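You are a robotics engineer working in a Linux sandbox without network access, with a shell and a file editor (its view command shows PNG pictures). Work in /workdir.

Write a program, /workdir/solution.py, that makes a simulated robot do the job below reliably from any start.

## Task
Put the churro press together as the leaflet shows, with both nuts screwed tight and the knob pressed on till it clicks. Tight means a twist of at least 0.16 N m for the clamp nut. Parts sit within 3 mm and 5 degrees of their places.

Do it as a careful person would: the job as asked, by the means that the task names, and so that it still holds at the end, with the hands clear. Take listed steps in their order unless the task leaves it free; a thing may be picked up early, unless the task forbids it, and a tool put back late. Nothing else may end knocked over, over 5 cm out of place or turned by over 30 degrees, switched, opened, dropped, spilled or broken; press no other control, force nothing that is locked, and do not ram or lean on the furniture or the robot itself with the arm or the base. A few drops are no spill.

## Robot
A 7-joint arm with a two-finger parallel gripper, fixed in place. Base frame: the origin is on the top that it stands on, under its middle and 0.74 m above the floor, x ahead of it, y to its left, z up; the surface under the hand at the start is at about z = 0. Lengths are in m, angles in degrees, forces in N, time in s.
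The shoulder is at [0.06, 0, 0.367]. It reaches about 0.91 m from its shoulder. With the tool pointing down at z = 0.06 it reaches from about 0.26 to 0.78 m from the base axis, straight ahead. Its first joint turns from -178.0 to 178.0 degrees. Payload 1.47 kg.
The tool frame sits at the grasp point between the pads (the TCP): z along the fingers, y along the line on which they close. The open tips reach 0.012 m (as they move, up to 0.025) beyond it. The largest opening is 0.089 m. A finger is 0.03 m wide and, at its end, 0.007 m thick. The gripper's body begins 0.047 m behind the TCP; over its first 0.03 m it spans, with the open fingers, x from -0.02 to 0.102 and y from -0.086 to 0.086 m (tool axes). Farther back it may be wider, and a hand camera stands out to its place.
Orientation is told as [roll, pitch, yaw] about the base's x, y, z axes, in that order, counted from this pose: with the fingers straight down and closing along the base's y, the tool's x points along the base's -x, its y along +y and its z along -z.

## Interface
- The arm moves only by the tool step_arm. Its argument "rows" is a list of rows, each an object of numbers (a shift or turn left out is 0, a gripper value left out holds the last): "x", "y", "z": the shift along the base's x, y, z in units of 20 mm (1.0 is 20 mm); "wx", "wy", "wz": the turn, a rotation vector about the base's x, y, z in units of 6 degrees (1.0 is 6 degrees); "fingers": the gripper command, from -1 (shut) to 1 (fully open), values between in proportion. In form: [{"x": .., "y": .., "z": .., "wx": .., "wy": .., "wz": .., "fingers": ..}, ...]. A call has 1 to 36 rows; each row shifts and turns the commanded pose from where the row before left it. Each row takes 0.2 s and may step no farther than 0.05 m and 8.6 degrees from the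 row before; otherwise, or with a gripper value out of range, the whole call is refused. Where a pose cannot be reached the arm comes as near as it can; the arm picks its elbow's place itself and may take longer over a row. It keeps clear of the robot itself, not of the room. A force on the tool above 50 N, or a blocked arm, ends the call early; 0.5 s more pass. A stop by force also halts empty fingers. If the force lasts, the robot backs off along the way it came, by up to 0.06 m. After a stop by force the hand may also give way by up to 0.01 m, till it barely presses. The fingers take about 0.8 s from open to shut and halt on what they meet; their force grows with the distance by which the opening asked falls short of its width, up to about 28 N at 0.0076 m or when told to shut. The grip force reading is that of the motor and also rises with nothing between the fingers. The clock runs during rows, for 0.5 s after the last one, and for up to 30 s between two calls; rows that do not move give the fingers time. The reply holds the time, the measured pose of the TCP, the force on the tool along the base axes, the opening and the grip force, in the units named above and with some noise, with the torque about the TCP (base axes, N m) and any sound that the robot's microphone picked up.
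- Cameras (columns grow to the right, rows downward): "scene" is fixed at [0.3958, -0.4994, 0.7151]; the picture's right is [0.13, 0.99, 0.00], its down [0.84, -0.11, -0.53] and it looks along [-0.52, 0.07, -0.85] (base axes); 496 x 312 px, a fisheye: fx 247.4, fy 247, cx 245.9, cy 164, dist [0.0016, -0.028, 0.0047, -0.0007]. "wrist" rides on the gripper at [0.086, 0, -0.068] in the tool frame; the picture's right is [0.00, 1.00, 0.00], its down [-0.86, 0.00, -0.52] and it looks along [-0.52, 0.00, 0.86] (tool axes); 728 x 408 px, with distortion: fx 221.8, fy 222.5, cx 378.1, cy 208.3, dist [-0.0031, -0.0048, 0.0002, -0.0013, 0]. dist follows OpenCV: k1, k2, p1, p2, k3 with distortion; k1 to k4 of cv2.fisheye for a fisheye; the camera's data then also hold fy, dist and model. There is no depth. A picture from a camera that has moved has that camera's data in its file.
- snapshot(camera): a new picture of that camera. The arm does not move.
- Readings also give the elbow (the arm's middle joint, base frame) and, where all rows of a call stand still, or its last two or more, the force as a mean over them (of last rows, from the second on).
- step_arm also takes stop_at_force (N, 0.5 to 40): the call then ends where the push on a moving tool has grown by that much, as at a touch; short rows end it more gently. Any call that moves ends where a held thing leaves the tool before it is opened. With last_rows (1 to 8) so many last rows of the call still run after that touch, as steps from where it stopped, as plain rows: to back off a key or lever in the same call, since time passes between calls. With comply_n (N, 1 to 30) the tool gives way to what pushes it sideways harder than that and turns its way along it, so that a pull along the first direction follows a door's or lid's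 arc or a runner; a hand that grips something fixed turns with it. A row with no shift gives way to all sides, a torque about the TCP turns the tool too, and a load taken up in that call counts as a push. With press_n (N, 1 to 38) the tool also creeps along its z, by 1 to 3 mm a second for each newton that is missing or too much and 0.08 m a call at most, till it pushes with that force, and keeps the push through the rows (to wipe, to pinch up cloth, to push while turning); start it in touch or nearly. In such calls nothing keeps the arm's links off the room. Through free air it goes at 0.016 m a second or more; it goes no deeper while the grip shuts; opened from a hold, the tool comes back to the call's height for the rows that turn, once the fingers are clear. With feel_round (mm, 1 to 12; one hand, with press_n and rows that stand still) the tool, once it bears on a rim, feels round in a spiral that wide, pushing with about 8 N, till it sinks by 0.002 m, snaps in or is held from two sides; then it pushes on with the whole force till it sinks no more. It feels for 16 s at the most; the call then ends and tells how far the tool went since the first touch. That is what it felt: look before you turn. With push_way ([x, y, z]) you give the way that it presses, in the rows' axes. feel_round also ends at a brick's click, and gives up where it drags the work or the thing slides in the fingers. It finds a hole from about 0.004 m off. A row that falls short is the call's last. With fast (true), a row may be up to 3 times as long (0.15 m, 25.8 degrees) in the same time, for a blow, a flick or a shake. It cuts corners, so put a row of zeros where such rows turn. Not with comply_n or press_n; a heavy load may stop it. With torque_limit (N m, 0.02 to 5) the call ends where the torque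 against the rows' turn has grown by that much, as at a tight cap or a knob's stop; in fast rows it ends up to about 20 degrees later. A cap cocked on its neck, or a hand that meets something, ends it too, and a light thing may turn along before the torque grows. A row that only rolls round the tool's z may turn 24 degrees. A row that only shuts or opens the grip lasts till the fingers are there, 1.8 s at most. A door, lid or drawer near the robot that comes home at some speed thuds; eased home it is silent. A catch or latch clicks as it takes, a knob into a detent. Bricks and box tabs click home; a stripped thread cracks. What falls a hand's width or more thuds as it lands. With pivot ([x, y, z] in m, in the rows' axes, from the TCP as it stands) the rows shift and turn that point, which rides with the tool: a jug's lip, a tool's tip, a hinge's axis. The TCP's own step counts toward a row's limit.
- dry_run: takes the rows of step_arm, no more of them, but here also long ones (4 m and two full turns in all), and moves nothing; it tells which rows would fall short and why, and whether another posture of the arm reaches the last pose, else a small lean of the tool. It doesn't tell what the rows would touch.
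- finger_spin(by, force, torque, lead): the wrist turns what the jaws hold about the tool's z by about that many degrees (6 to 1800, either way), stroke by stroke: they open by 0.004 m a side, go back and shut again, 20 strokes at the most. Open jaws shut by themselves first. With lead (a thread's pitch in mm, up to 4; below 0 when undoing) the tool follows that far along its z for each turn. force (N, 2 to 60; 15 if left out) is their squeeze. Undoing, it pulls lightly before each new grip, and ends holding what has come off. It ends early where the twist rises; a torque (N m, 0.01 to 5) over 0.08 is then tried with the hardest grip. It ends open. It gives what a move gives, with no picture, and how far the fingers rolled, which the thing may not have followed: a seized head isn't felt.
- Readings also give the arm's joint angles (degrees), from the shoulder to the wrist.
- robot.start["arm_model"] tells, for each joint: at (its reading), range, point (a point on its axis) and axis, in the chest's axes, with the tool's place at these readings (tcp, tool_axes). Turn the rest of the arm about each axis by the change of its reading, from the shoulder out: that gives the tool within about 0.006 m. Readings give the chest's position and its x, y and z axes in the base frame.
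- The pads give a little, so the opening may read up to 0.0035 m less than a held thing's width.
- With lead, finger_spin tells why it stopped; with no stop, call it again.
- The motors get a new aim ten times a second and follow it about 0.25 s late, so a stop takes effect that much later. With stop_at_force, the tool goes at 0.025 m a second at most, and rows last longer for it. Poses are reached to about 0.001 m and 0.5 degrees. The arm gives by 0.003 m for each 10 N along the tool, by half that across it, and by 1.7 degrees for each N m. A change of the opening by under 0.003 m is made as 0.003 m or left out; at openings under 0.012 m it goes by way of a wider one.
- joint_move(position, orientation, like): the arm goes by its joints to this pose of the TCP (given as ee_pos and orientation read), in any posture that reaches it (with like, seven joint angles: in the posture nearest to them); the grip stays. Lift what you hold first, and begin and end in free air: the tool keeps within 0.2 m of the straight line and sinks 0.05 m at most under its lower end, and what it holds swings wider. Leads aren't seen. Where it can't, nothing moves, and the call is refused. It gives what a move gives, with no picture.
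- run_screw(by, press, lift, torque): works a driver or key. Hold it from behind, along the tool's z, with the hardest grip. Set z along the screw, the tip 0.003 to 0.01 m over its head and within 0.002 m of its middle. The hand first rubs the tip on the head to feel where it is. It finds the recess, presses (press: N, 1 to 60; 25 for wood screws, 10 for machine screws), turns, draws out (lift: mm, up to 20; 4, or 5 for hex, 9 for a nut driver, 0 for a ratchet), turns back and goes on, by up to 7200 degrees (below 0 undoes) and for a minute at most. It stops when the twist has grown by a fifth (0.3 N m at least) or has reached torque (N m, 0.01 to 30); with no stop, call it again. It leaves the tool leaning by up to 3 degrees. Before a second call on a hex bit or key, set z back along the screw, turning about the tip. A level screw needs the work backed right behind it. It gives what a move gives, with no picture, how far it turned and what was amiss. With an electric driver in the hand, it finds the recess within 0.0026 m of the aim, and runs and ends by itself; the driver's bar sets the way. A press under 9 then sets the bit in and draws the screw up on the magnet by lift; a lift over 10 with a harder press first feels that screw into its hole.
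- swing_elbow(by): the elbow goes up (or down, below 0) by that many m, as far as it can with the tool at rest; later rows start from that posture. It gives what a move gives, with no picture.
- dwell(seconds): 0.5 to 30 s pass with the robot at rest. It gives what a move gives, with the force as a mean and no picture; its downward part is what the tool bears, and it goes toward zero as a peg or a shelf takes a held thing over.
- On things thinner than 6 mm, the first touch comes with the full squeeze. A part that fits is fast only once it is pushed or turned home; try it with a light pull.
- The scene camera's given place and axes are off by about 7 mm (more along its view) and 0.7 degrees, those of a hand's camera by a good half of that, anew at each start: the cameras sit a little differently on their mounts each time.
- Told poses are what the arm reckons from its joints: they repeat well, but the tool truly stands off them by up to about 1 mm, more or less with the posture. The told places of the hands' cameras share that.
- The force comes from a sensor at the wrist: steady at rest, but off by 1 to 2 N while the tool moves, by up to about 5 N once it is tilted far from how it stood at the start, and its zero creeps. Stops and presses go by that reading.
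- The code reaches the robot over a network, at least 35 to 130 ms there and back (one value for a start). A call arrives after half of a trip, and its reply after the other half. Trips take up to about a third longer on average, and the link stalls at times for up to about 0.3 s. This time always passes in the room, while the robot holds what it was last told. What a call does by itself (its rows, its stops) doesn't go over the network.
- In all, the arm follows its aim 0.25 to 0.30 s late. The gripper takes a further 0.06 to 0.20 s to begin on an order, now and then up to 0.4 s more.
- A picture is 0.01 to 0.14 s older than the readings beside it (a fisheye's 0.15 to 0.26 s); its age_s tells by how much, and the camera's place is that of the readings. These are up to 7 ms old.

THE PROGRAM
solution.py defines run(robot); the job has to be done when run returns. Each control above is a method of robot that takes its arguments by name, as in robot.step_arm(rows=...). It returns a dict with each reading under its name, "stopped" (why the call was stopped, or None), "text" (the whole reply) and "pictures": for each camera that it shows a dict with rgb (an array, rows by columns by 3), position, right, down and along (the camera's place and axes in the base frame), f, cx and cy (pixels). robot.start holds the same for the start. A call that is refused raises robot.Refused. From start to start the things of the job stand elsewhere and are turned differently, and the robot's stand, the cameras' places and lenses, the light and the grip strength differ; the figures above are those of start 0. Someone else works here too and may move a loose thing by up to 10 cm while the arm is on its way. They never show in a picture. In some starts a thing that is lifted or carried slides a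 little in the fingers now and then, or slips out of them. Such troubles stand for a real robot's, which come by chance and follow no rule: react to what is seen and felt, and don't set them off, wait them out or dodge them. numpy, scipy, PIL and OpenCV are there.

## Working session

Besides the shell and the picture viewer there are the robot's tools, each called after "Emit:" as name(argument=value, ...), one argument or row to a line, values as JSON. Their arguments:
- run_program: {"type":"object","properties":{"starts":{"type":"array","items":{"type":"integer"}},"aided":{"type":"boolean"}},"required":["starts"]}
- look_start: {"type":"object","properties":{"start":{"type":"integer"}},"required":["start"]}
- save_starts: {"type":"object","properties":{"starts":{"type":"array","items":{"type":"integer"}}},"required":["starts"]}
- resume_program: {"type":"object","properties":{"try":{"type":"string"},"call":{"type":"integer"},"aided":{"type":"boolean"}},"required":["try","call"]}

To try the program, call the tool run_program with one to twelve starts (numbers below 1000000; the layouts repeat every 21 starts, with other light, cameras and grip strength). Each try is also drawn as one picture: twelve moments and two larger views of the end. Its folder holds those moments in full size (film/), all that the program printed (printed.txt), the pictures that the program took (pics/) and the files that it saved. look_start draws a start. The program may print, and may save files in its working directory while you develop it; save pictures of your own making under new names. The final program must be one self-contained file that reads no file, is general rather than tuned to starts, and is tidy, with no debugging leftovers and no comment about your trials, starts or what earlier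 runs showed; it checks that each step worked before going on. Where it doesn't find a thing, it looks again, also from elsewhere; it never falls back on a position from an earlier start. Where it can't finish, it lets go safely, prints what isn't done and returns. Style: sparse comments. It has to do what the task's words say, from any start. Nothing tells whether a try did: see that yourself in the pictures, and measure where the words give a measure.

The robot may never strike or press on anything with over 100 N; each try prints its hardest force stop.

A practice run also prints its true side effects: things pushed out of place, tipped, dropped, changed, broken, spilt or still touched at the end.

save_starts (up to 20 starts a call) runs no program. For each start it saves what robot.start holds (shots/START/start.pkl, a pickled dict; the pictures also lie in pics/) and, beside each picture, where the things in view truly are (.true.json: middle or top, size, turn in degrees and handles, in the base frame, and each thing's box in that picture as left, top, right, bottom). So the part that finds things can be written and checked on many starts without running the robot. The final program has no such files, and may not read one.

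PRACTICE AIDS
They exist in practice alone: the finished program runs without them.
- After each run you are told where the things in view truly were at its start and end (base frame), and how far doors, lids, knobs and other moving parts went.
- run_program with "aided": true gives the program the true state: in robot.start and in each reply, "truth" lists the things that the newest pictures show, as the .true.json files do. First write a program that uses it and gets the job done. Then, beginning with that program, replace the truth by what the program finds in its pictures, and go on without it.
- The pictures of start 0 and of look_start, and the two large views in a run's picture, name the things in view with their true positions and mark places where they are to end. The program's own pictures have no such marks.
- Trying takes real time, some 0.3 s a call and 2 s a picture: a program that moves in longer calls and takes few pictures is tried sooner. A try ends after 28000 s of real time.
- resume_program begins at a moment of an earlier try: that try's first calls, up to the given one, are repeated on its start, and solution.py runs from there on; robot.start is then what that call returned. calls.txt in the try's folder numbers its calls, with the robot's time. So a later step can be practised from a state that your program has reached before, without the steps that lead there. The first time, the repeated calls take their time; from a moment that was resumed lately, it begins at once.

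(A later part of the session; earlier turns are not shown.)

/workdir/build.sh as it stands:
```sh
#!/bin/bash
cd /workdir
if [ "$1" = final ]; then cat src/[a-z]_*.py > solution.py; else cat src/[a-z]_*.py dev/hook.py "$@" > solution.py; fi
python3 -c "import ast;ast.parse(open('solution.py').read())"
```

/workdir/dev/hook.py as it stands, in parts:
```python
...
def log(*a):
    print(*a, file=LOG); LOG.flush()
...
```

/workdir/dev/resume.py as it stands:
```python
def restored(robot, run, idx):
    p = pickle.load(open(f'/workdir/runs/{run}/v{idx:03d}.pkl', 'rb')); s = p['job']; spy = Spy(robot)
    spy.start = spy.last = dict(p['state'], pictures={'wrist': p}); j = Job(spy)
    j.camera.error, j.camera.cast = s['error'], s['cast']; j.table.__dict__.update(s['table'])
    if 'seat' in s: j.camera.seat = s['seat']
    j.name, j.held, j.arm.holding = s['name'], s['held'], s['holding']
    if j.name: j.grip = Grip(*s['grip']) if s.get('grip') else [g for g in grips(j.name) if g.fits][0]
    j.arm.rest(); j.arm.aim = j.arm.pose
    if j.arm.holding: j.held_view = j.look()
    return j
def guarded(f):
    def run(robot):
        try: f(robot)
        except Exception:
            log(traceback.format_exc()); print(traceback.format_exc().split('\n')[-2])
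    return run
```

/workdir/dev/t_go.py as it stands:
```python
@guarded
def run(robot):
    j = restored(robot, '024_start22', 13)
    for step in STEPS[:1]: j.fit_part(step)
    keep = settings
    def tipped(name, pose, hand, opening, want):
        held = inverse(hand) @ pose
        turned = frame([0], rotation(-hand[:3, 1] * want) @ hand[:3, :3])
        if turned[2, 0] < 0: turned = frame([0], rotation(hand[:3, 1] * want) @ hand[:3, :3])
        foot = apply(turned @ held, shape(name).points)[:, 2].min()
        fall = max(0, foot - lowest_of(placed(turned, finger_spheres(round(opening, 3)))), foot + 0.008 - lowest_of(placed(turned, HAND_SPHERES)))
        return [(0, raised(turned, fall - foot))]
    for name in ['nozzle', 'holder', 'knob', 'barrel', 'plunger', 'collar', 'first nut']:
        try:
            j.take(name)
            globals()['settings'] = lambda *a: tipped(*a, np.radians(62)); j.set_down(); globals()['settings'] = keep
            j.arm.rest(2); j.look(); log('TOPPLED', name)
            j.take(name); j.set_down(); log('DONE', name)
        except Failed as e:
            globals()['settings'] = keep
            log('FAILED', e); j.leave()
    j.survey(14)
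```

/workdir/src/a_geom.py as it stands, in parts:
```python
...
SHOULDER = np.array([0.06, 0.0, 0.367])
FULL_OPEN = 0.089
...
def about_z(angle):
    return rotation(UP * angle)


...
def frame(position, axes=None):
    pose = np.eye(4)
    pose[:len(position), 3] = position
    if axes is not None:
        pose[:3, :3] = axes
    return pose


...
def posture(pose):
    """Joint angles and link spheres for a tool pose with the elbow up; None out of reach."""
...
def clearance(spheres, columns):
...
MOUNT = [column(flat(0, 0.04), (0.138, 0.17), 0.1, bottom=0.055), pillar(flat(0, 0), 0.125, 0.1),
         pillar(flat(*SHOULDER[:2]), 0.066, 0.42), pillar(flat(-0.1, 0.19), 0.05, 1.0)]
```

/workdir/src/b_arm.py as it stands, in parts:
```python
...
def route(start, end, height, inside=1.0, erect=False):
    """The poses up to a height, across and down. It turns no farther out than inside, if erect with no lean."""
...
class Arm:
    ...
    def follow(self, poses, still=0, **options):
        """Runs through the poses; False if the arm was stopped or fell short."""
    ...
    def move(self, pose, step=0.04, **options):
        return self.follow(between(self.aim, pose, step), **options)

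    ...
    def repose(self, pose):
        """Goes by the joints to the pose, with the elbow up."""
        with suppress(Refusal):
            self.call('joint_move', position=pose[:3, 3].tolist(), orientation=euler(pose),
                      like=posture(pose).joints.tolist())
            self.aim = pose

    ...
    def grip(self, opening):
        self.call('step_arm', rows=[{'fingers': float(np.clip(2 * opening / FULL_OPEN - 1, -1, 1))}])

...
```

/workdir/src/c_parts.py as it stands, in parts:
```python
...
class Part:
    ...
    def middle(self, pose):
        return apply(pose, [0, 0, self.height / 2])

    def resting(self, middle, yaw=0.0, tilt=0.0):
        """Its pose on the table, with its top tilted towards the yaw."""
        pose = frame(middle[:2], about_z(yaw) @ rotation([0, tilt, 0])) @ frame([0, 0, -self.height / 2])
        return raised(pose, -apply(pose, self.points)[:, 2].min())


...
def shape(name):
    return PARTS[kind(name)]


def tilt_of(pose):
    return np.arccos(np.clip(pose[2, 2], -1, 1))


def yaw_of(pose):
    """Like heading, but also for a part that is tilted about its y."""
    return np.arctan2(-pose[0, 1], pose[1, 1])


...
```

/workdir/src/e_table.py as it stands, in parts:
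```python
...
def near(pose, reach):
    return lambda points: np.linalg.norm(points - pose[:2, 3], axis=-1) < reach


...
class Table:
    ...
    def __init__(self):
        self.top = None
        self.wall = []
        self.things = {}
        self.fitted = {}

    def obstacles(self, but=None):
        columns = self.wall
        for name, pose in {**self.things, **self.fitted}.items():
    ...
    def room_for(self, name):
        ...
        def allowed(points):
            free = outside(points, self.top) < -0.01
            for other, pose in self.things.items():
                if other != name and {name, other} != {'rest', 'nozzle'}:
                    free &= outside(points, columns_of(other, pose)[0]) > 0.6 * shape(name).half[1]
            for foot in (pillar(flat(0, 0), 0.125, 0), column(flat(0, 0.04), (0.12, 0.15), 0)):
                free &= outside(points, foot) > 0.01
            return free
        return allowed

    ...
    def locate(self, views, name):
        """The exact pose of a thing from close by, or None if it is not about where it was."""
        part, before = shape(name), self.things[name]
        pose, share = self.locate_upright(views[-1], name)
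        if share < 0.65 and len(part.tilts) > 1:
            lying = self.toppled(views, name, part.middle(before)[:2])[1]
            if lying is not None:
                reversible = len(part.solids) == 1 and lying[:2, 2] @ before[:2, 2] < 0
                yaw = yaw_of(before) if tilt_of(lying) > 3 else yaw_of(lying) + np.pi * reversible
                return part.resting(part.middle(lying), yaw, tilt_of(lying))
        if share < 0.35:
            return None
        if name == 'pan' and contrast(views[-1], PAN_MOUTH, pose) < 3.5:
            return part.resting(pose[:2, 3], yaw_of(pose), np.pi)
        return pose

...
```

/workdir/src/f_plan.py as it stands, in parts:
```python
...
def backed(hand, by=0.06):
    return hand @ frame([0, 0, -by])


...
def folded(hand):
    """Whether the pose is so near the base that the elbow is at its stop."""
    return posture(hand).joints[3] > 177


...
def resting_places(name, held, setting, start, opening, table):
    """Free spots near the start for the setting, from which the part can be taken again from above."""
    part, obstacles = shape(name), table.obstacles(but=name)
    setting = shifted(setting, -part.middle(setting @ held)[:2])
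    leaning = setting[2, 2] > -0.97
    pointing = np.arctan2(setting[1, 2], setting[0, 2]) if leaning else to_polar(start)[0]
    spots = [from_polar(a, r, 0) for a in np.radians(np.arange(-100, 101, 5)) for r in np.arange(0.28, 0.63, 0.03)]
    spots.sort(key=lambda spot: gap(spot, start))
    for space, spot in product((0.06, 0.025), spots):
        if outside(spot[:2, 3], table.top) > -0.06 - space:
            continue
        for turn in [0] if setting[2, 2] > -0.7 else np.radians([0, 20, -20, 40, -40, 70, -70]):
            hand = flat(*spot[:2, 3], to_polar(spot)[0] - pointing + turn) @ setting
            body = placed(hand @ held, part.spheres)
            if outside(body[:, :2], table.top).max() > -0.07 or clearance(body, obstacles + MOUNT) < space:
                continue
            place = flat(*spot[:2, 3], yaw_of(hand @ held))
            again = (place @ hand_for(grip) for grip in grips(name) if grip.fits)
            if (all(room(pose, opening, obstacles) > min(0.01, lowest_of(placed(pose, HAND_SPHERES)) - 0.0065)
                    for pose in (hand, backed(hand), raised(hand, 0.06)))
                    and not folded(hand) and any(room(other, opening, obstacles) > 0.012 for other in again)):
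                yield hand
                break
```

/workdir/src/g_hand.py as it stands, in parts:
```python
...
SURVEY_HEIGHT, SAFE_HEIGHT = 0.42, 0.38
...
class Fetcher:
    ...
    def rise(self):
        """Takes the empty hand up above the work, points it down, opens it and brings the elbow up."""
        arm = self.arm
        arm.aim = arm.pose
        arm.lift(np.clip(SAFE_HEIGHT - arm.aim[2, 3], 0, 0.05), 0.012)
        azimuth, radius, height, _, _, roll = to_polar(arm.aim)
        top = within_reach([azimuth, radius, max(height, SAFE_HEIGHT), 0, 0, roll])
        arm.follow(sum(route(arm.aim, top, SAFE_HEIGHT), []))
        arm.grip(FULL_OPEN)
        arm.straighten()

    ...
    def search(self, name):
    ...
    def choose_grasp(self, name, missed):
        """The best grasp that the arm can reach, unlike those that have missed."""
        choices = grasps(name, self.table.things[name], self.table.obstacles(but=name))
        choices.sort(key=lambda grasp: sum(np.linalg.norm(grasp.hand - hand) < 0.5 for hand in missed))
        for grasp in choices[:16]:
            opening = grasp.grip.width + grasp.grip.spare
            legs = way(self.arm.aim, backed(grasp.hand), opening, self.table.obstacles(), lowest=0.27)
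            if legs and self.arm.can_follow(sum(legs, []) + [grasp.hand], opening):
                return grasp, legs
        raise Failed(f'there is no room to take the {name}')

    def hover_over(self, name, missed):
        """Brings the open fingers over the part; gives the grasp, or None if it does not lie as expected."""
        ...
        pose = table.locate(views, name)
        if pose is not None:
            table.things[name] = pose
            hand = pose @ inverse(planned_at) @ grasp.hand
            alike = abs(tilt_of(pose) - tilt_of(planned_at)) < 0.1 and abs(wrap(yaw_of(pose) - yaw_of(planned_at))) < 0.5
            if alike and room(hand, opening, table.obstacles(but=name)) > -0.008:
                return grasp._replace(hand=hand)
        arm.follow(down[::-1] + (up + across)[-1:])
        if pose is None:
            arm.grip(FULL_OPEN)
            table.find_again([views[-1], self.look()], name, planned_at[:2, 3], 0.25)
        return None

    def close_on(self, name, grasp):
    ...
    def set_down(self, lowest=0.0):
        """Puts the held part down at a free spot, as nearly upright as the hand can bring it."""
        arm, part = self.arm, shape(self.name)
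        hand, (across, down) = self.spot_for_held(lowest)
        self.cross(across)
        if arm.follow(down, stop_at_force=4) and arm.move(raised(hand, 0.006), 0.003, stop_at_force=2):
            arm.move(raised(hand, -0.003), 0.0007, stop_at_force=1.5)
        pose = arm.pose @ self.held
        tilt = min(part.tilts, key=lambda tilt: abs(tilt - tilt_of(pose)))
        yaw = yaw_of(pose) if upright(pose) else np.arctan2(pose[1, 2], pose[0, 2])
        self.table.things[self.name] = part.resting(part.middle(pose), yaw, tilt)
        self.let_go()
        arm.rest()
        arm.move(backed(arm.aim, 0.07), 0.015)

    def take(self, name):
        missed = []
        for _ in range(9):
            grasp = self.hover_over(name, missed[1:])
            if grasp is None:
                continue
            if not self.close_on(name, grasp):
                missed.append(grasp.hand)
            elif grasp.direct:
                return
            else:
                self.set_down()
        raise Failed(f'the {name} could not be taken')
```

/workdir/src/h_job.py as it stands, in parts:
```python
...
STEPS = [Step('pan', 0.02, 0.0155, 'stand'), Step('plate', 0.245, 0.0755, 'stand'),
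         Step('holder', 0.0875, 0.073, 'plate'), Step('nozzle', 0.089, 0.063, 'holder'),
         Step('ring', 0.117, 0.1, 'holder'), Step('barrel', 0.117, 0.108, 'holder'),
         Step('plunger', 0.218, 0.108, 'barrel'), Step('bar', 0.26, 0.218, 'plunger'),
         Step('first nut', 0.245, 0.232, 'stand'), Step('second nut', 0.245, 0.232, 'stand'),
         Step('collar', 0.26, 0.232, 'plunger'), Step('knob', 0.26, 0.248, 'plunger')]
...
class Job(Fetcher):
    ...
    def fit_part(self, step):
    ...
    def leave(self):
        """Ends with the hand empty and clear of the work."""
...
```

```bash
cd /workdir; python3 - <<'E'
import re
def sub(f,a,b):
    s=open(f).read(); assert s.count(a)==1,(f,a,s.count(a)); open(f,'w').write(s.replace(a,b))
sub('src/f_plan.py','''    """Whether the pose is so near the base that the elbow is at its stop."""
    return posture(hand).joints[3] > 177
''','''    """Whether the pose is so near the base that the elbow is at its stop, or a leaning hand cannot back off."""
    if hand[2, 2] > -0.85:
        back = posture(backed(hand))
        if back is None or clearance(back.spheres[1:5], MOUNT) < 0.045:
            return True
    return posture(hand).joints[3] > 177
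''')
sub('src/f_plan.py','np.arange(0.28, 0.63, 0.03)','np.arange(0.28, 0.68, 0.03)')
sub('src/g_hand.py','''        arm.follow(sum(route(arm.aim, top, SAFE_HEIGHT), []))
        arm.grip(FULL_OPEN)''','''        if not arm.follow(sum(route(arm.aim, top, SAFE_HEIGHT), [])) and not arm.bumped:
            arm.repose(top)
        arm.grip(FULL_OPEN)''')
sub('src/g_hand.py','''        """The best grasp that the arm can reach, unlike those that have missed."""''','''        """The best grasp that the arm can reach; after a second miss, one unlike those that have missed."""''')
sub('src/g_hand.py','for hand in missed))','for hand in missed[1:]))')
sub('src/g_hand.py','''        if pose is None:
            arm.grip(FULL_OPEN)
            table.find_again''','''        if pose is None:
            missed.append(grasp.hand)
            table.false_leads.append((name, frame(shape(name).middle(planned_at))))
            arm.grip(FULL_OPEN)
            table.find_again''')
sub('src/g_hand.py','''        for _ in range(9):
            grasp = self.hover_over(name, missed[1:])''','''        for _ in range(12):
            grasp = self.hover_over(name, missed)''')
sub('src/g_hand.py','arm.move(backed(arm.aim, 0.07), 0.015)','arm.move(backed(arm.aim), 0.015)')
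sub('src/e_table.py','''        self.fitted = {}

''','''        self.fitted = {}
        self.false_leads = []

''')
sub('src/e_table.py','''            return free
        return allowed''','''            return free & (sum(near(spot, 0.03)(points) for other, spot in self.false_leads if other == name) < 3)
        return allowed''')
E
cd dev; python3 t19.py
```

```text
pan 180 0  | lean -30->70 (k0) tilt 80 fall 0.0 0.2s
pan 180 90  | lean -30->70 (k0) tilt 80 fall 0.0 0.2s
pan 180 180  | lean -30->70 (k0) tilt 80 fall -0.0 0.2s
nozzle 180 0  | lean -30->62 (k0) tilt 88 fall 0.0 | lean -20->60 (k0) tilt 10 fall 0.0 1.0s
nozzle 64 0  | lean 0->64 (k0) tilt 0 fall -0.0 0.0s
nozzle 64 90  | lean 0->64 (k0) tilt 0 fall -0.0 0.1s
nozzle 64 180  | lean 0->64 (k0) tilt 0 fall -0.0 0.0s
nozzle 90 0  | lean -30->60 (k0) tilt 0 fall -0.0 0.1s
nozzle 90 90  | lean -10->62 (k0) tilt 18 fall 0.0 0.1s
nozzle 90 180  | lean -20->60 (k0) tilt 10 fall 0.0 0.1s
holder 180 0  | lean -30->62 (k0) tilt 88 fall 0.0 | lean -20->60 (k0) tilt 10 fall 0.0 1.1s
holder 90 0  | lean -30->60 (k0) tilt 0 fall -0.0 0.1s
holder 90 90  | lean -10->62 (k0) tilt 18 fall 0.0 0.1s
holder 90 180  | lean -20->60 (k0) tilt 10 fall 0.0 0.1s
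knob 180 0  | lean -30->58 (k0) tilt 92 fall 0.0 | lean -20->60 (k0) tilt 10 fall -0.0 1.0s
knob 51 0  | lean 0->51 (k0) tilt 0 fall -0.0 0.0s
knob 51 90  | lean 0->51 (k0) tilt 0 fall -0.0 0.1s
knob 51 180  | lean 0->51 (k0) tilt 0 fall -0.0 0.0s
barrel 90 0  | lean -20->70 (k0) tilt 0 fall -0.0 0.1s
barrel 90 90  | lean -10->70 (k0) tilt 10 fall 0.0 0.1s
barrel 90 180  | lean -20->70 (k0) tilt 0 fall -0.0 0.1s
plunger 97 0  | lean -30->67 (k0) tilt 0 fall 0.0 0.1s
plunger 97 90  | lean -10->70 (k0) tilt 17 fall -0.0 0.1s
plunger 97 180  | lean -20->68 (k0) tilt 9 fall -0.0 0.1s
collar 90 0  | lean 46->-30 (k0) tilt 14 fall 6.2 0.1s
collar 90 90  | lean -10->58 (k0) tilt 22 fall 9.4 0.1s
collar 90 180  | lean -20->52 (k0) tilt 18 fall 10.9 0.1s
first nut 90 0  | lean -20->60 (k0) tilt 10 fall 11.7 0.1s
first nut 90 90  | lean 0->60 (k0) tilt 30 fall 2.9 0.1s
first nut 90 180  | lean -20->60 (k0) tilt 10 fall 11.7 0.1s
```

```bash
cd /workdir; python3 - <<'E'
s=open('dev/t_go.py').read()
s=s.replace("    for step in STEPS[:1]: j.fit_part(step)\n","    j.table.false_leads=[]\n")
s=s.replace("['nozzle', 'holder', 'knob', 'barrel', 'plunger', 'collar', 'first nut']","['barrel', 'plunger', 'holder', 'collar', 'first nut', 'second nut']")
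s=s.replace("log('FAILED', e); j.leave()","log('FAILED', e); j.leave(); j.search(name)")
open('dev/t_go.py','w').write(s)
E
./build.sh dev/resume.py dev/t_go.py
```

```text
(no output)
```

Emit:
resume_program(
  try="024_start22",
  call=49,
  aided=true,
)

```text
start 22: the program ran to its end; ended at 945 s after 457 calls; force stops 0; side effects: none; picture: runs/027_start22/film.png
truly, at the start (base frame, m): press stand middle [0.408, 0.029, 0.122], turned -133.0 degrees; drip pan middle [0.614, 0.191, 0.009], turned -36.0 degrees; bridge plate middle [0.513, 0.293, 0.006], turned -120.0 degrees; nozzle holder middle [0.835, 0.238, 0.022], turned 62.0 degrees; star nozzle middle [0.585, 0.011, 0.019], turned 16.0 degrees; seal ring middle [0.712, 0.222, 0.004], turned 109.0 degrees; dough barrel middle [0.5, -0.144, 0.055], turned -133.0 degrees; dough plunger middle [0.465, -0.248, 0.076], turned 97.0 degrees; guide bar middle [0.181, -0.282, 0.007], turned 111.0 degrees; stop collar middle [0.481, -0.047, 0.006], turned -51.0 degrees; clamp nut middle [0.762, 0.366, 0.008], turned -61.0 degrees; clamp nut middle [0.227, -0.016, 0.008], turned 56.0 degrees; palm knob middle [0.317, -0.184, 0.017], turned -81.0 degrees; nozzle rest middle [0.668, 0.095, 0.016], turned 45.0 degrees; churro press leaflet middle [0.8, -0.037, 0.133], turned -135.0 degrees
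truly, at the end (base frame, m): press stand middle [0.408, 0.029, 0.122], turned -133.0 degrees; drip pan middle [0.654, 0.026, 0.009], turned 73.0 degrees; bridge plate middle [0.513, 0.293, 0.006], turned -120.0 degrees; nozzle holder middle [0.537, -0.275, 0.022], turned 28.0 degrees; star nozzle middle [0.585, 0.011, 0.019], turned 16.0 degrees; seal ring middle [0.712, 0.222, 0.004], turned 109.0 degrees; dough barrel middle [0.534, 0.473, 0.055], turned -9.0 degrees; dough plunger middle [0.605, 0.198, 0.076], turned -106.0 degrees; guide bar middle [0.181, -0.282, 0.007], turned 111.0 degrees; stop collar middle [0.335, -0.475, 0.006], turned -123.0 degrees; clamp nut middle [0.449, 0.39, 0.008], turned -47.0 degrees; clamp nut middle [0.304, 0.141, 0.008], turned 102.0 degrees; palm knob middle [0.317, -0.184, 0.017], turned -81.0 degrees
```

```bash
cd /workdir; grep -n "TOPPLED\|DONE\|FAILED\|< locate\|< spot_for\|< close_on\|^!\|left the" runs/027_start22/log.txt | cut -c1-110
```

```text
13:< locate <499.2 -143.9 0.0 h-0.0 t0.0>
22:< close_on True <0.7 0.2 105.3 h165.0 t179.8>
28:< spot_for_held (<517.9 213.6 71.2 h-155.0 t118.0> ((<499.2 -143.9 150.7 h165.0 t180.0> <499.2 -143.9 185.4
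41:TOPPLED barrel
52:< locate <632.6 211.1 25.5 h-145.0 t90.0>
67:< locate <629.6 216.1 25.5 h-145.0 t90.0>
75:< close_on True <70.4 -0.0 14.7 h-0.1 t90.0>
80:< spot_for_held (<576.8 190.5 76.0 h90.0 t140.0> ((<572.2 175.9 84.2 h-145.0 t180.0> <572.2 175.9 122.1 h-1
101:< locate <579.7 139.4 25.5 h90.0 t90.0>
109:< close_on True <-60.2 0.2 37.2 h179.9 t110.0>
114:< spot_for_held (<523.5 463.6 69.3 h-135.1 t110.0> ((<579.7 208.8 85.8 h-90.0 t160.0> <579.7 208.8 122.9 h
135:< locate <533.6 474.7 0.0 h45.0 t0.0>
144:< close_on True <1.5 -0.1 103.9 h-180.0 t179.8>
150:< spot_for_held (<533.0 473.0 103.9 h-135.0 t179.8> ((<533.6 474.7 150.7 h-135.0 t180.0> <533.6 474.7 160.
159:DONE barrel
173:< locate <464.1 -247.4 0.0 h-0.0 t0.0>
182:< close_on True <0.3 0.0 150.4 h150.0 t179.8>
188:< spot_for_held (<557.2 286.9 89.3 h-150.0 t118.0> ((<464.1 -247.4 195.8 h150.0 t180.0> <464.1 -247.4 220.
201:TOPPLED plunger
212:< locate <659.0 347.1 23.2 h-150.0 t97.0>
220:< close_on True <41.4 0.7 56.6 h0.3 t129.1>
225:< spot_for_held (<592.9 212.9 73.1 h-50.0 t138.0> ((<599.8 312.9 78.5 h-150.0 t134.0> <599.8 312.9 116.2 h
247:< locate <597.1 206.1 0.0 h-51.9 t0.0>
256:< close_on True <-0.1 0.4 151.1 h-105.0 t179.8>
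262:< spot_for_held (<604.5 198.5 151.1 h-157.9 t179.8> ((<597.1 206.1 195.8 h-156.9 t180.0> <597.1 206.1 220.
271:DONE plunger
283:< locate <834.6 237.1 0.0 h-0.0 t0.0>
292:< close_on True <-22.7 0.1 42.5 h-166.7 t149.8>
297:< spot_for_held (<405.3 345.1 48.1 h-135.5 t149.8> ((<833.2 236.7 93.5 h-165.0 t150.0> <833.2 236.7 125.1 
318:< locate <405.6 346.4 0.0 h29.3 t0.0>
327:< close_on True <0.8 -0.0 45.5 h-165.2 t179.8>
333:< spot_for_held (<518.0 -264.5 40.2 h150.0 t118.0> ((<405.6 346.4 91.1 h-135.7 t180.0> <405.6 346.4 123.3 
347:TOPPLED holder
358:< locate None
375:< locate <568.1 -293.7 0.0 h-0.0 t0.0>
384:< close_on True <-0.4 0.2 45.0 h-89.7 t179.6>
390:< spot_for_held (<536.4 -274.8 45.0 h-90.0 t179.6> ((<568.1 -293.7 91.1 h-90.0 t180.0> <568.1 -293.7 100.0
399:DONE holder
412:< locate <480.9 -47.2 0.0 h-0.0 t0.0>
421:< close_on True <0.4 0.0 26.3 h179.6 t179.7>
427:< spot_for_held (<341.0 -486.7 24.5 h120.0 t118.0> ((<480.9 -47.2 71.8 h180.0 t180.0> <480.9 -47.2 100.0 h
440:TOPPLED collar
453:< locate <353.5 -509.3 0.0 h119.9 t0.0>
469:< locate <354.1 -509.9 0.0 h119.9 t0.0>
478:< close_on True <0.6 -0.0 26.2 h-60.0 t179.8>
484:< spot_for_held (<335.2 -475.9 26.2 h59.9 t179.8> ((<354.1 -509.9 71.8 h59.9 t180.0> <354.1 -509.9 100.0 h
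493:DONE collar
507:< locate <225.7 -16.3 0.0 h-0.0 t0.0>
516:< close_on True <6.6 0.0 27.9 h150.3 t170.0>
521:< spot_for_held (<300.8 139.8 28.6 h-174.5 t170.0> ((<224.8 -15.8 73.9 h150.0 t170.0> <224.8 -15.8 108.2 h
541:< locate <301.5 139.0 0.0 h35.7 t0.0>
550:< close_on True <1.5 -0.1 28.0 h-179.8 t179.8>
554:! spot_for_held Failed there is no room to put the first nut down
555:! set_down Failed there is no room to put the first nut down
556:FAILED there is no room to put the first nut down
562:< spot_for_held (<301.2 139.0 28.0 h-143.9 t179.8> ((<300.4 137.9 109.6 h-144.1 t179.8> <300.4 137.9 146.4
616:< locate <761.1 365.4 0.0 h-0.0 t0.0>
625:< close_on True <-11.3 0.0 27.8 h-153.5 t149.9>
630:< spot_for_held (<446.0 385.9 29.7 h-135.5 t149.9> ((<758.2 363.8 75.9 h-150.0 t150.0> <758.2 363.8 100.0 
650:< locate <448.8 387.7 0.0 h14.0 t0.0>
659:< close_on True <0.5 -0.1 26.5 h-104.8 t179.9>
663:! spot_for_held Failed there is no room to put the second nut down
664:! set_down Failed there is no room to put the second nut down
665:FAILED there is no room to put the second nut down
671:< spot_for_held (<449.1 388.4 26.5 h-90.7 t179.9> ((<448.6 387.5 108.9 h-90.8 t179.8> <448.6 387.5 145.7 h
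```

```bash
cd /workdir; sed -n '42,80p;202,226p;347,376p' runs/027_start22/log.txt | cut -c1-200
```

```text
> take barrel
> hover_over barrel ()
   #26 dry every row is in reach
   #27 step_ 14 t 149.5 [0.4692, 0.1903, 0.2803] [0.3, -0.3, -154.8] F [-0.5, -0.3, -0.3] M [0.05, -0.07, 0.01] op 0.0624 0.1 J [25, 0, 0, 125, 0, 55, 0] 
   #28 step_ 7 t 151.6 [0.5072, 0.2087, 0.2806] [0.1, 37.6, -155.2] F [-0.4, -0.8, -0.7] M [0.16, -0.09, 0.04] op 0.0624 0.1 J [24, -6, 1, 151, -2, -2, 2] 
   #29 picture v004
   #30 step_ 1 t 153.3 [0.5072, 0.2085, 0.2805] [0.1, 37.6, -155.2] F [-0.6, -0.9, -0.7] M [0.17, -0.12, 0.03] op 0.0684 0.0 J [24, -6, 1, 151, -2, -2, 2] 
   #31 step_ 6 6 t 161.8 [0.5064, 0.2082, 0.0886] [0.1, 37.6, -155.2] F [-0.9, -0.9, -0.6] M [0.17, -0.15, 0.02] op 0.0684 0.1 J [16, 34, 10, 146, 8, -38, -10] 
   #32 picture v005
> locate (v4 v5) barrel
< locate <632.6 211.1 25.5 h-145.0 t90.0>
   #33 step_ 6 t 164.6 [0.5069, 0.2086, 0.281] [0.1, 37.7, -155.2] F [-0.4, -1.0, 0.0] M [0.17, -0.06, 0.04] op 0.0684 0.0 J [15, -6, 12, 151, 10, -2, -7] 
< hover_over None
> hover_over barrel ()
   #34 step_ 5 t 166.3 [0.5073, 0.2084, 0.3306] [0.1, 37.6, -155.2] F [-0.6, -0.7, -0.5] M [0.15, -0.11, 0.01] op 0.0684 0.1 J [14, -14, 12, 148, 10, 8, -7] 
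   #35 step_ 8 t 168.5 [0.5074, 0.2082, 0.3789] [0.1, 0.4, -155.3] F [-0.5, -0.4, -0.1] M [0.05, -0.07, 0.0] op 0.0684 0.1 J [11, 3, 14, 105, -1, 72, 1] 
   #36 step_ 1 t 169.8 [0.5074, 0.2082, 0.379] [0.0, 0.3, -155.3] F [-0.5, -0.3, -0.2] M [0.04, -0.07, 0.01] op 0.0883 0.0 J [11, 3, 14, 105, -1, 72, 1] 
   #37 joint t 170.9 [0.5065, 0.2089, 0.3801] [0.1, 0.4, -155.3] F [-0.5, -0.2, -0.3] M [0.03, -0.08, 0.0] op 0.0883 0.1 J [11, 3, 14, 105, -1, 72, 1] 
   #38 dry every row is in reach
   #39 step_ 5 t 172.8 [0.5753, 0.1705, 0.2799] [0.0, -0.1, -145.2] F [0.2, -0.7, 0.4] M [0.11, 0.02, 0.01] op 0.0883 0.1 J [8, 17, 12, 104, -4, 60, -14] 
   #40 picture v006
   #41 step_ 1 t 174.7 [0.5751, 0.1706, 0.2801] [0.0, -0.1, -145.0] F [0.0, -0.4, 0.1] M [0.07, -0.01, 0.01] op 0.0684 0.1 J [8, 17, 12, 104, -4, 60, -14] 
   #42 step_ 6 6 t 182.8 [0.5755, 0.1714, 0.099] [0.0, -0.1, -145.0] F [-0.2, -0.6, 0.1] M [0.08, -0.04, 0.01] op 0.0684 0.1 J [10, 34, 9, 111, -9, 36, -11] 
   #43 picture v007
> locate (v6 v7) barrel
< locate <629.6 216.1 25.5 h-145.0 t90.0>
< hover_over (<572.2 175.9 39.2 h-145.0 t180.0> ((0 0) 3.142 0.051 0.01646 0.018 False) False)
> close_on barrel (<572.2 175.9 39.2 h-145.0 t180.0> ((0 0) 3.142 0.051 0.01646 0.018 False) False)
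   #44 step_ 1 t 184.6 [0.5726, 0.1757, 0.0838] [0.0, -0.1, -145.0] F [-0.5, -0.5, 0.1] M [0.06, -0.08, 0.0] op 0.0684 0.0 J [10, 36, 9, 111, -9, 34, -10] 
   #45 step_ 13 4 t 187.9 [0.5724, 0.1757, 0.0398] [0.0, -0.1, -145.0] F [-0.7, -0.4, -0.2] M [0.06, -0.11, 0.01] op 0.0684 0.1 J [11, 42, 7, 110, -10, 29, -9] 
   #46 step_ 1 t 189.1 [0.5726, 0.1757, 0.0401] [0.1, -0.1, -145.1] F [0.2, -0.5, 0.4] M [0.06, -0.13, -0.03] op 0.0499 28.1 J [11, 42, 7, 110, -10, 29, -9] 
   #47 picture v008
   #48 step_ 5 t 190.9 [0.572, 0.1762, 0.0844] [0.0, 0.0, -145.0] F [-0.3, -0.5, -1.4] M [0.06, -0.03, 0.0] op 0.0499 28.0 J [10, 36, 9, 111, -9, 34, -10] 
< close_on True <70.4 -0.0 14.7 h-0.1 t90.0>
> set_down
> spot_for_held 0
   #49 dry every row is in reach
   #50 dry every row is in reach
< spot_for_held (<576.8 190.5 76.0 h90.0 t140.0> ((<572.2 175.9 84.2 h-145.0 t180.0> <572.2 175.9 122.1 h-145.0 t180.0> <572.2 175.9 160.0 h-145.0 t180.0> <572.2 175.9 160.0 h-145.0 t180.0> <572.5 176
> take plunger
> hover_over plunger ()
   #130 dry every row is in reach
   #131 step_ 14 t 339.0 [0.5476, 0.2812, 0.2804] [-0.2, -0.4, -150.1] F [-0.1, -0.7, -0.6] M [0.12, -0.03, 0.0] op 0.0208 0.0 J [33, 20, -4, 98, 2, 62, -1] 
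   #132 step_ 8 t 341.2 [0.5831, 0.3021, 0.2806] [0.0, 46.1, -150.0] F [-1.0, -1.3, -1.1] M [0.23, -0.19, 0.02] op 0.0208 0.0 J [29, 14, 2, 133, 4, -12, -3] 
   #133 picture v019
   #134 step_ 1 t 342.8 [0.5831, 0.3022, 0.2805] [0.0, 46.1, -150.0] F [-0.9, -1.1, -0.9] M [0.21, -0.16, 0.02] op 0.0268 0.2 J [29, 14, 2, 133, 4, -12, -3] 
   #135 step_ 6 6 t 351.8 [0.5834, 0.3019, 0.0751] [0.0, 46.1, -150.0] F [-0.8, -0.7, -0.9] M [0.18, -0.15, -0.01] op 0.0268 0.0 J [28, 48, 3, 124, 2, -39, -3] 
   #136 picture v020
> locate (v19 v20) plunger
< locate <659.0 347.1 23.2 h-150.0 t97.0>
< hover_over (<599.8 312.9 33.5 h-150.0 t134.0> ((0 0) 3.142 0.009 0.006923 0.018 False) False)
> close_on plunger (<599.8 312.9 33.5 h-150.0 t134.0> ((0 0) 3.142 0.009 0.006923 0.018 False) False)
   #137 step_ 1 t 353.9 [0.5718, 0.296, 0.066] [0.0, 46.1, -150.0] F [-0.7, -0.4, -1.2] M [0.16, -0.16, -0.03] op 0.0268 0.0 J [28, 50, 3, 126, 2, -42, -3] 
   #138 step_ 13 4 t 357.1 [0.5991, 0.3133, 0.0328] [0.0, 46.1, -150.0] F [-1.0, -0.8, -0.8] M [0.18, -0.17, -0.01] op 0.0268 0.1 J [28, 58, 3, 116, 2, -39, -3] 
   #139 step_ 1 t 358.4 [0.599, 0.3133, 0.0328] [0.0, 46.1, -149.5] F [-0.9, -0.8, -0.5] M [0.2, -0.13, 0.03] op 0.01 27.6 J [28, 58, 3, 116, 1, -39, -3] 
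   #140 picture v021
   #141 step_ 5 t 360.2 [0.5988, 0.3127, 0.0775] [0.0, 46.0, -149.5] F [-0.7, -0.9, -1.5] M [0.19, -0.11, 0.01] op 0.01 28.0 J [28, 49, 3, 121, 2, -36, -3] 
< close_on True <41.4 0.7 56.6 h0.3 t129.1>
> set_down
> spot_for_held 0
   #142 dry every row is in reach
   #143 dry every row is in reach
< spot_for_held (<592.9 212.9 73.1 h-50.0 t138.0> ((<599.8 312.9 78.5 h-150.0 t134.0> <599.8 312.9 116.2 h-150.0 t134.0> <599.8 312.9 153.9 h-150.0 t134.0> <599.8 312.9 191.6 h-150.0 t134.0> <599.8 31
   #144 step_ 14 t 364.4 [0.5989, 0.2916, 0.3805] [24.6, 32.2, -122.5] F [-0.7, -0.8, -1.2] M [0.15, -0.1, 0.03] op 0.01 27.8 J [34, 4, -5, 120, -23, 18, -2] 
TOPPLED holder
> take holder
> hover_over holder ()
   #221 dry every row is in reach
   #222 step_ 14 t 516.8 [0.4719, -0.2377, 0.2802] [0.2, 6.8, 150.0] F [0.1, -0.3, -1.0] M [0.05, 0.02, 0.0] op 0.0703 0.0 J [-31, 0, 1, 127, 0, 46, 0] 
   #223 step_ 10 t 519.4 [0.4781, -0.2413, 0.2802] [0.1, 53.9, 150.1] F [-0.1, -0.8, -0.8] M [0.11, -0.09, 0.06] op 0.0703 0.0 J [-30, 0, 0, 161, 0, -34, 0] 
   #224 picture v032
   #225 step_ 1 t 520.6 [0.4781, -0.2414, 0.28] [0.1, 53.9, 150.1] F [-0.2, -0.8, -0.8] M [0.11, -0.1, 0.08] op 0.0764 0.0 J [-30, 0, 0, 161, 0, -34, 0] 
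   #226 step_ 6 6 t 529.5 [0.4783, -0.2414, 0.0785] [0.1, 53.9, 150.1] F [-0.2, -0.8, -0.2] M [0.14, -0.04, 0.07] op 0.0764 0.0 J [-30, 50, 0, 146, 0, -70, 0] 
   #227 picture v033
> locate (v32 v33) holder
< locate None
   #228 step_ 6 t 532.0 [0.4778, -0.2414, 0.2803] [0.1, 53.9, 150.1] F [0.0, -0.6, -0.2] M [0.13, -0.01, 0.02] op 0.0764 0.0 J [-28, 0, -2, 161, 0, -34, 0] 
   #229 step_ 1 t 533.0 [0.478, -0.2409, 0.2804] [0.1, 53.9, 150.1] F [0.0, -0.5, -0.3] M [0.11, -0.03, 0.04] op 0.0883 0.1 J [-28, -1, -2, 161, 0, -34, 0] 
   #230 picture v034
< hover_over None
> hover_over holder (<520.7 -265.5 43.4 h150.2 t126.0>)
  WAY 0.0193 <478.6 -241.4 280.0 h150.2 t126.0> <569.7 -293.7 106.1 h-90.0 t180.0>
   #231 dry every row is in reach
   #232 step_ 14 t 537.4 [0.5343, -0.2735, 0.2796] [20.3, 5.9, -135.9] F [-0.4, -0.5, -0.4] M [0.1, -0.06, 0.02] op 0.0883 0.0 J [-29, 6, -1, 126, 0, 27, -73] 
   #233 step_ 10 t 540.0 [0.57, -0.2948, 0.2796] [0.3, -0.1, -90.1] F [0.1, -0.8, -0.5] M [0.12, 0.03, 0.0] op 0.0883 0.1 J [-33, 25, 4, 92, -2, 63, -119] 
   #234 picture v035
   #235 step_ 1 t 541.5 [0.57, -0.2947, 0.2797] [0.3, -0.2, -90.1] F [-0.2, -0.8, -0.4] M [0.14, -0.02, -0.01] op 0.0703 0.1 J [-33, 25, 4, 92, -2, 63, -119] 
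   #236 step_ 6 6 t 549.3 [0.5701, -0.2945, 0.1058] [0.3, -0.2, -90.1] F [0.0, -0.8, -0.3] M [0.14, 0.02, -0.01] op 0.0703 0.0 J [-33, 40, 4, 99, -4, 41, -118] 
   #237 picture v036
> locate (v35 v36) holder
  fit <568.1 -293.7 0.0 h-0.0 t0.0> inhand <1.2 -2.3 105.7 h-90.1 t179.7> 0.87
  fit <568.1 -293.7 0.0 h-0.0 t0.0> inhand <1.2 -2.3 105.7 h-90.1 t179.7> 0.87
< locate <568.1 -293.7 0.0 h-0.0 t0.0>
< hover_over (<568.1 -293.7 46.1 h-90.0 t180.0> ((0 0) 1.571 0.059 0.025 0.012 True) True)
```

```bash
cd /workdir; python3 - <<'E'
def sub(f,a,b):
    s=open(f).read(); assert s.count(a)==1,(f,a,s.count(a)); open(f,'w').write(s.replace(a,b))
sub('src/c_parts.py','''        """Its pose on the table, with its top tilted towards the yaw."""
''','''        """Its pose on the table, with its top tilted towards the yaw; of two like ends the far one is the top."""
        if len(self.solids) == 1 and 0 < tilt < 3 and about_z(yaw)[:2, 0] @ (middle[:2] - SHOULDER[:2]) < 0:
            yaw += np.pi
''')
sub('src/e_table.py','''                reversible = len(part.solids) == 1 and lying[:2, 2] @ before[:2, 2] < 0
                yaw = yaw_of(before) if tilt_of(lying) > 3 else yaw_of(lying) + np.pi * reversible
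                return part.resting(part.middle(lying), yaw, tilt_of(lying))
''','''                return part.resting(part.middle(lying), yaw_of(before), np.pi) if tilt_of(lying) > 3 else lying
''')
E
./build.sh
```

```text
(no output)
```

Emit:
run_program(
  starts=[22,28,32,33],
  aided=true,
)

```text
start 22: the program ran to its end; ended at 1545 s after 710 calls; force stops 0; side effects: churro knob on the floor; picture: runs/028_start22/film.png
truly, at the start (base frame, m): press stand middle [0.408, 0.029, 0.122], turned -133.0 degrees; drip pan middle [0.614, 0.191, 0.009], turned -36.0 degrees; bridge plate middle [0.513, 0.293, 0.006], turned -120.0 degrees; nozzle holder middle [0.835, 0.238, 0.022], turned 62.0 degrees; star nozzle middle [0.585, 0.011, 0.019], turned 16.0 degrees; seal ring middle [0.712, 0.222, 0.004], turned 109.0 degrees; dough barrel middle [0.5, -0.144, 0.055], turned -133.0 degrees; dough plunger middle [0.465, -0.248, 0.076], turned 97.0 degrees; guide bar middle [0.181, -0.282, 0.007], turned 111.0 degrees; stop collar middle [0.481, -0.047, 0.006], turned -51.0 degrees; clamp nut middle [0.762, 0.366, 0.008], turned -61.0 degrees; clamp nut middle [0.227, -0.016, 0.008], turned 56.0 degrees; palm knob middle [0.317, -0.184, 0.017], turned -81.0 degrees; nozzle rest middle [0.668, 0.095, 0.016], turned 45.0 degrees; churro press leaflet middle [0.8, -0.037, 0.133], turned -135.0 degrees
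truly, at the end (base frame, m): press stand middle [0.408, 0.029, 0.122], turned -133.0 degrees; drip pan middle [0.408, 0.03, 0.024], turned 48.0 degrees; bridge plate middle [0.407, 0.03, 0.081], turned -133.0 degrees; nozzle holder middle [0.407, 0.029, 0.095], turned 49.0 degrees; dough barrel middle [0.406, 0.029, 0.163], turned -111.0 degrees; dough plunger middle [0.406, 0.03, 0.184], turned 130.0 degrees; guide bar middle [0.408, 0.03, 0.225], turned -133.0 degrees; stop collar middle [0.406, 0.029, 0.238], turned -65.0 degrees; clamp nut middle [0.461, 0.086, 0.24], turned 0.0 degrees; clamp nut middle [0.355, -0.028, 0.24], turned 124.0 degrees
Stopped: the knob is not to be seen. Not fitted: knob.

start 28: the program ran to its end; ended at 1010 s after 413 calls; force stops 0; side effects: none; picture: runs/028_start28/film.png
truly, at the start (base frame, m): press stand middle [0.256, 0.1, 0.122], turned 165.0 degrees; drip pan middle [0.219, 0.405, 0.009], turned 129.0 degrees; nozzle holder middle [0.278, 0.521, 0.022], turned -165.0 degrees; star nozzle middle [0.216, 0.281, 0.019], turned -106.0 degrees; seal ring middle [0.357, 0.372, 0.004], turned -164.0 degrees; dough barrel middle [0.444, -0.206, 0.055], turned -102.0 degrees; dough plunger middle [0.354, -0.149, 0.076], turned -14.0 degrees; guide bar middle [0.064, -0.323, 0.007], turned -159.0 degrees; stop collar middle [0.344, -0.062, 0.006], turned -27.0 degrees; clamp nut middle [0.0, -0.174, 0.008], turned 117.0 degrees; palm knob middle [0.321, -0.268, 0.017], turned 124.0 degrees; churro press leaflet middle [0.543, 0.313, 0.133], turned -89.0 degrees; nozzle rest middle [0.355, 0.29, 0.016], turned 90.0 degrees
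truly, at the end (base frame, m): press stand middle [0.256, 0.1, 0.122], turned 165.0 degrees; drip pan middle [0.256, 0.1, 0.024], turned -14.0 degrees; bridge plate middle [0.255, 0.101, 0.081], turned 166.0 degrees; nozzle holder middle [0.255, 0.1, 0.095], turned 160.0 degrees; dough barrel middle [0.255, 0.099, 0.163], turned -47.0 degrees; guide bar middle [0.256, 0.1, 0.225], turned -15.0 degrees; clamp nut middle [0.181, 0.12, 0.24], turned -125.0 degrees; clamp nut middle [0.332, 0.081, 0.24], turned -170.0 degrees; palm knob middle [0.256, 0.099, 0.265], turned -165.0 degrees; nozzle rest middle [0.355, 0.29, 0.016], turned 90.0 degrees
The churro press is put together.

start 32: the program ran to its end; ended at 1112 s after 481 calls; force stops 0; side effects: none; picture: runs/028_start32/film.png
truly, at the start (base frame, m): press stand middle [0.289, 0.213, 0.122], turned -81.0 degrees; drip pan middle [0.432, 0.234, 0.009], turned -2.0 degrees; bridge plate middle [0.098, 0.463, 0.006], turned -113.0 degrees; nozzle holder middle [0.306, 0.69, 0.022], turned 26.0 degrees; star nozzle middle [0.323, 0.436, 0.019], turned 97.0 degrees; seal ring middle [0.33, 0.519, 0.004], turned -126.0 degrees; dough barrel middle [0.504, 0.039, 0.055], turned 69.0 degrees; dough plunger middle [0.462, 0.145, 0.076], turned -100.0 degrees; guide bar middle [0.253, -0.129, 0.007], turned 97.0 degrees; stop collar middle [0.458, -0.034, 0.006], turned 13.0 degrees; clamp nut middle [0.446, 0.341, 0.008], turned 76.0 degrees; clamp nut middle [0.378, -0.215, 0.008], turned 120.0 degrees; palm knob middle [0.384, 0.048, 0.017], turned 169.0 degrees; nozzle rest middle [0.405, 0.44, 0.016], turned 90.0 degrees; churro press leaflet middle [0.592, 0.44, 0.133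], turned -90.0 degrees
truly, at the end (base frame, m): press stand middle [0.288, 0.213, 0.122], turned -81.0 degrees; drip pan middle [0.288, 0.215, 0.024], turned -81.0 degrees; bridge plate middle [0.289, 0.214, 0.081], turned -81.0 degrees; nozzle holder middle [0.289, 0.215, 0.095], turned -6.0 degrees; dough barrel middle [0.288, 0.215, 0.163], turned 113.0 degrees; dough plunger middle [0.289, 0.215, 0.184], turned -66.0 degrees; guide bar middle [0.287, 0.213, 0.225], turned -81.0 degrees; stop collar middle [0.288, 0.215, 0.238], turned 41.0 degrees; clamp nut middle [0.3, 0.136, 0.24], turned 21.0 degrees; clamp nut middle [0.276, 0.29, 0.24], turned -78.0 degrees; palm knob middle [0.289, 0.215, 0.265], turned -154.0 degrees; nozzle rest middle [0.405, 0.44, 0.016], turned 90.0 degrees
The churro press is put together.

start 33: the program ran to its end; ended at 1215 s after 511 calls; force stops 0; side effects: none; picture: runs/028_start33/film.png
truly, at the start (base frame, m): press stand middle [0.445, 0.091, 0.122], turned -141.0 degrees; drip pan middle [0.662, 0.397, 0.009], turned -11.0 degrees; bridge plate middle [0.498, 0.406, 0.006], turned -135.0 degrees; nozzle holder middle [0.779, 0.306, 0.022], turned -153.0 degrees; star nozzle middle [0.553, 0.243, 0.019], turned 87.0 degrees; seal ring middle [0.738, 0.229, 0.004], turned -55.0 degrees; dough barrel middle [0.386, -0.108, 0.055], turned 1.0 degrees; dough plunger middle [0.237, 0.163, 0.076], turned -179.0 degrees; guide bar middle [0.155, -0.144, 0.007], turned 36.0 degrees; stop collar middle [0.2, -0.233, 0.006], turned 150.0 degrees; clamp nut middle [0.57, 0.051, 0.008], turned -150.0 degrees; clamp nut middle [0.312, -0.058, 0.008], turned 57.0 degrees; palm knob middle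 [0.491, -0.088, 0.017], turned -41.0 degrees
truly, at the end (base frame, m): press stand middle [0.445, 0.091, 0.122], turned -141.0 degrees; drip pan middle [0.445, 0.091, 0.024], turned 38.0 degrees; bridge plate middle [0.444, 0.09, 0.081], turned -142.0 degrees; nozzle holder middle [0.444, 0.089, 0.095], turned -175.0 degrees; dough barrel middle [0.444, 0.089, 0.163], turned 29.0 degrees; guide bar middle [0.445, 0.09, 0.225], turned 39.0 degrees; stop collar middle [0.444, 0.089, 0.238], turned -128.0 degrees; clamp nut middle [0.384, 0.042, 0.24], turned -69.0 degrees; clamp nut middle [0.506, 0.139, 0.24], turned 163.0 degrees; palm knob middle [0.445, 0.089, 0.265], turned -13.0 degrees; nozzle rest middle [0.668, 0.166, 0.016], turned 45.0 degrees
The churro press is put together.
```

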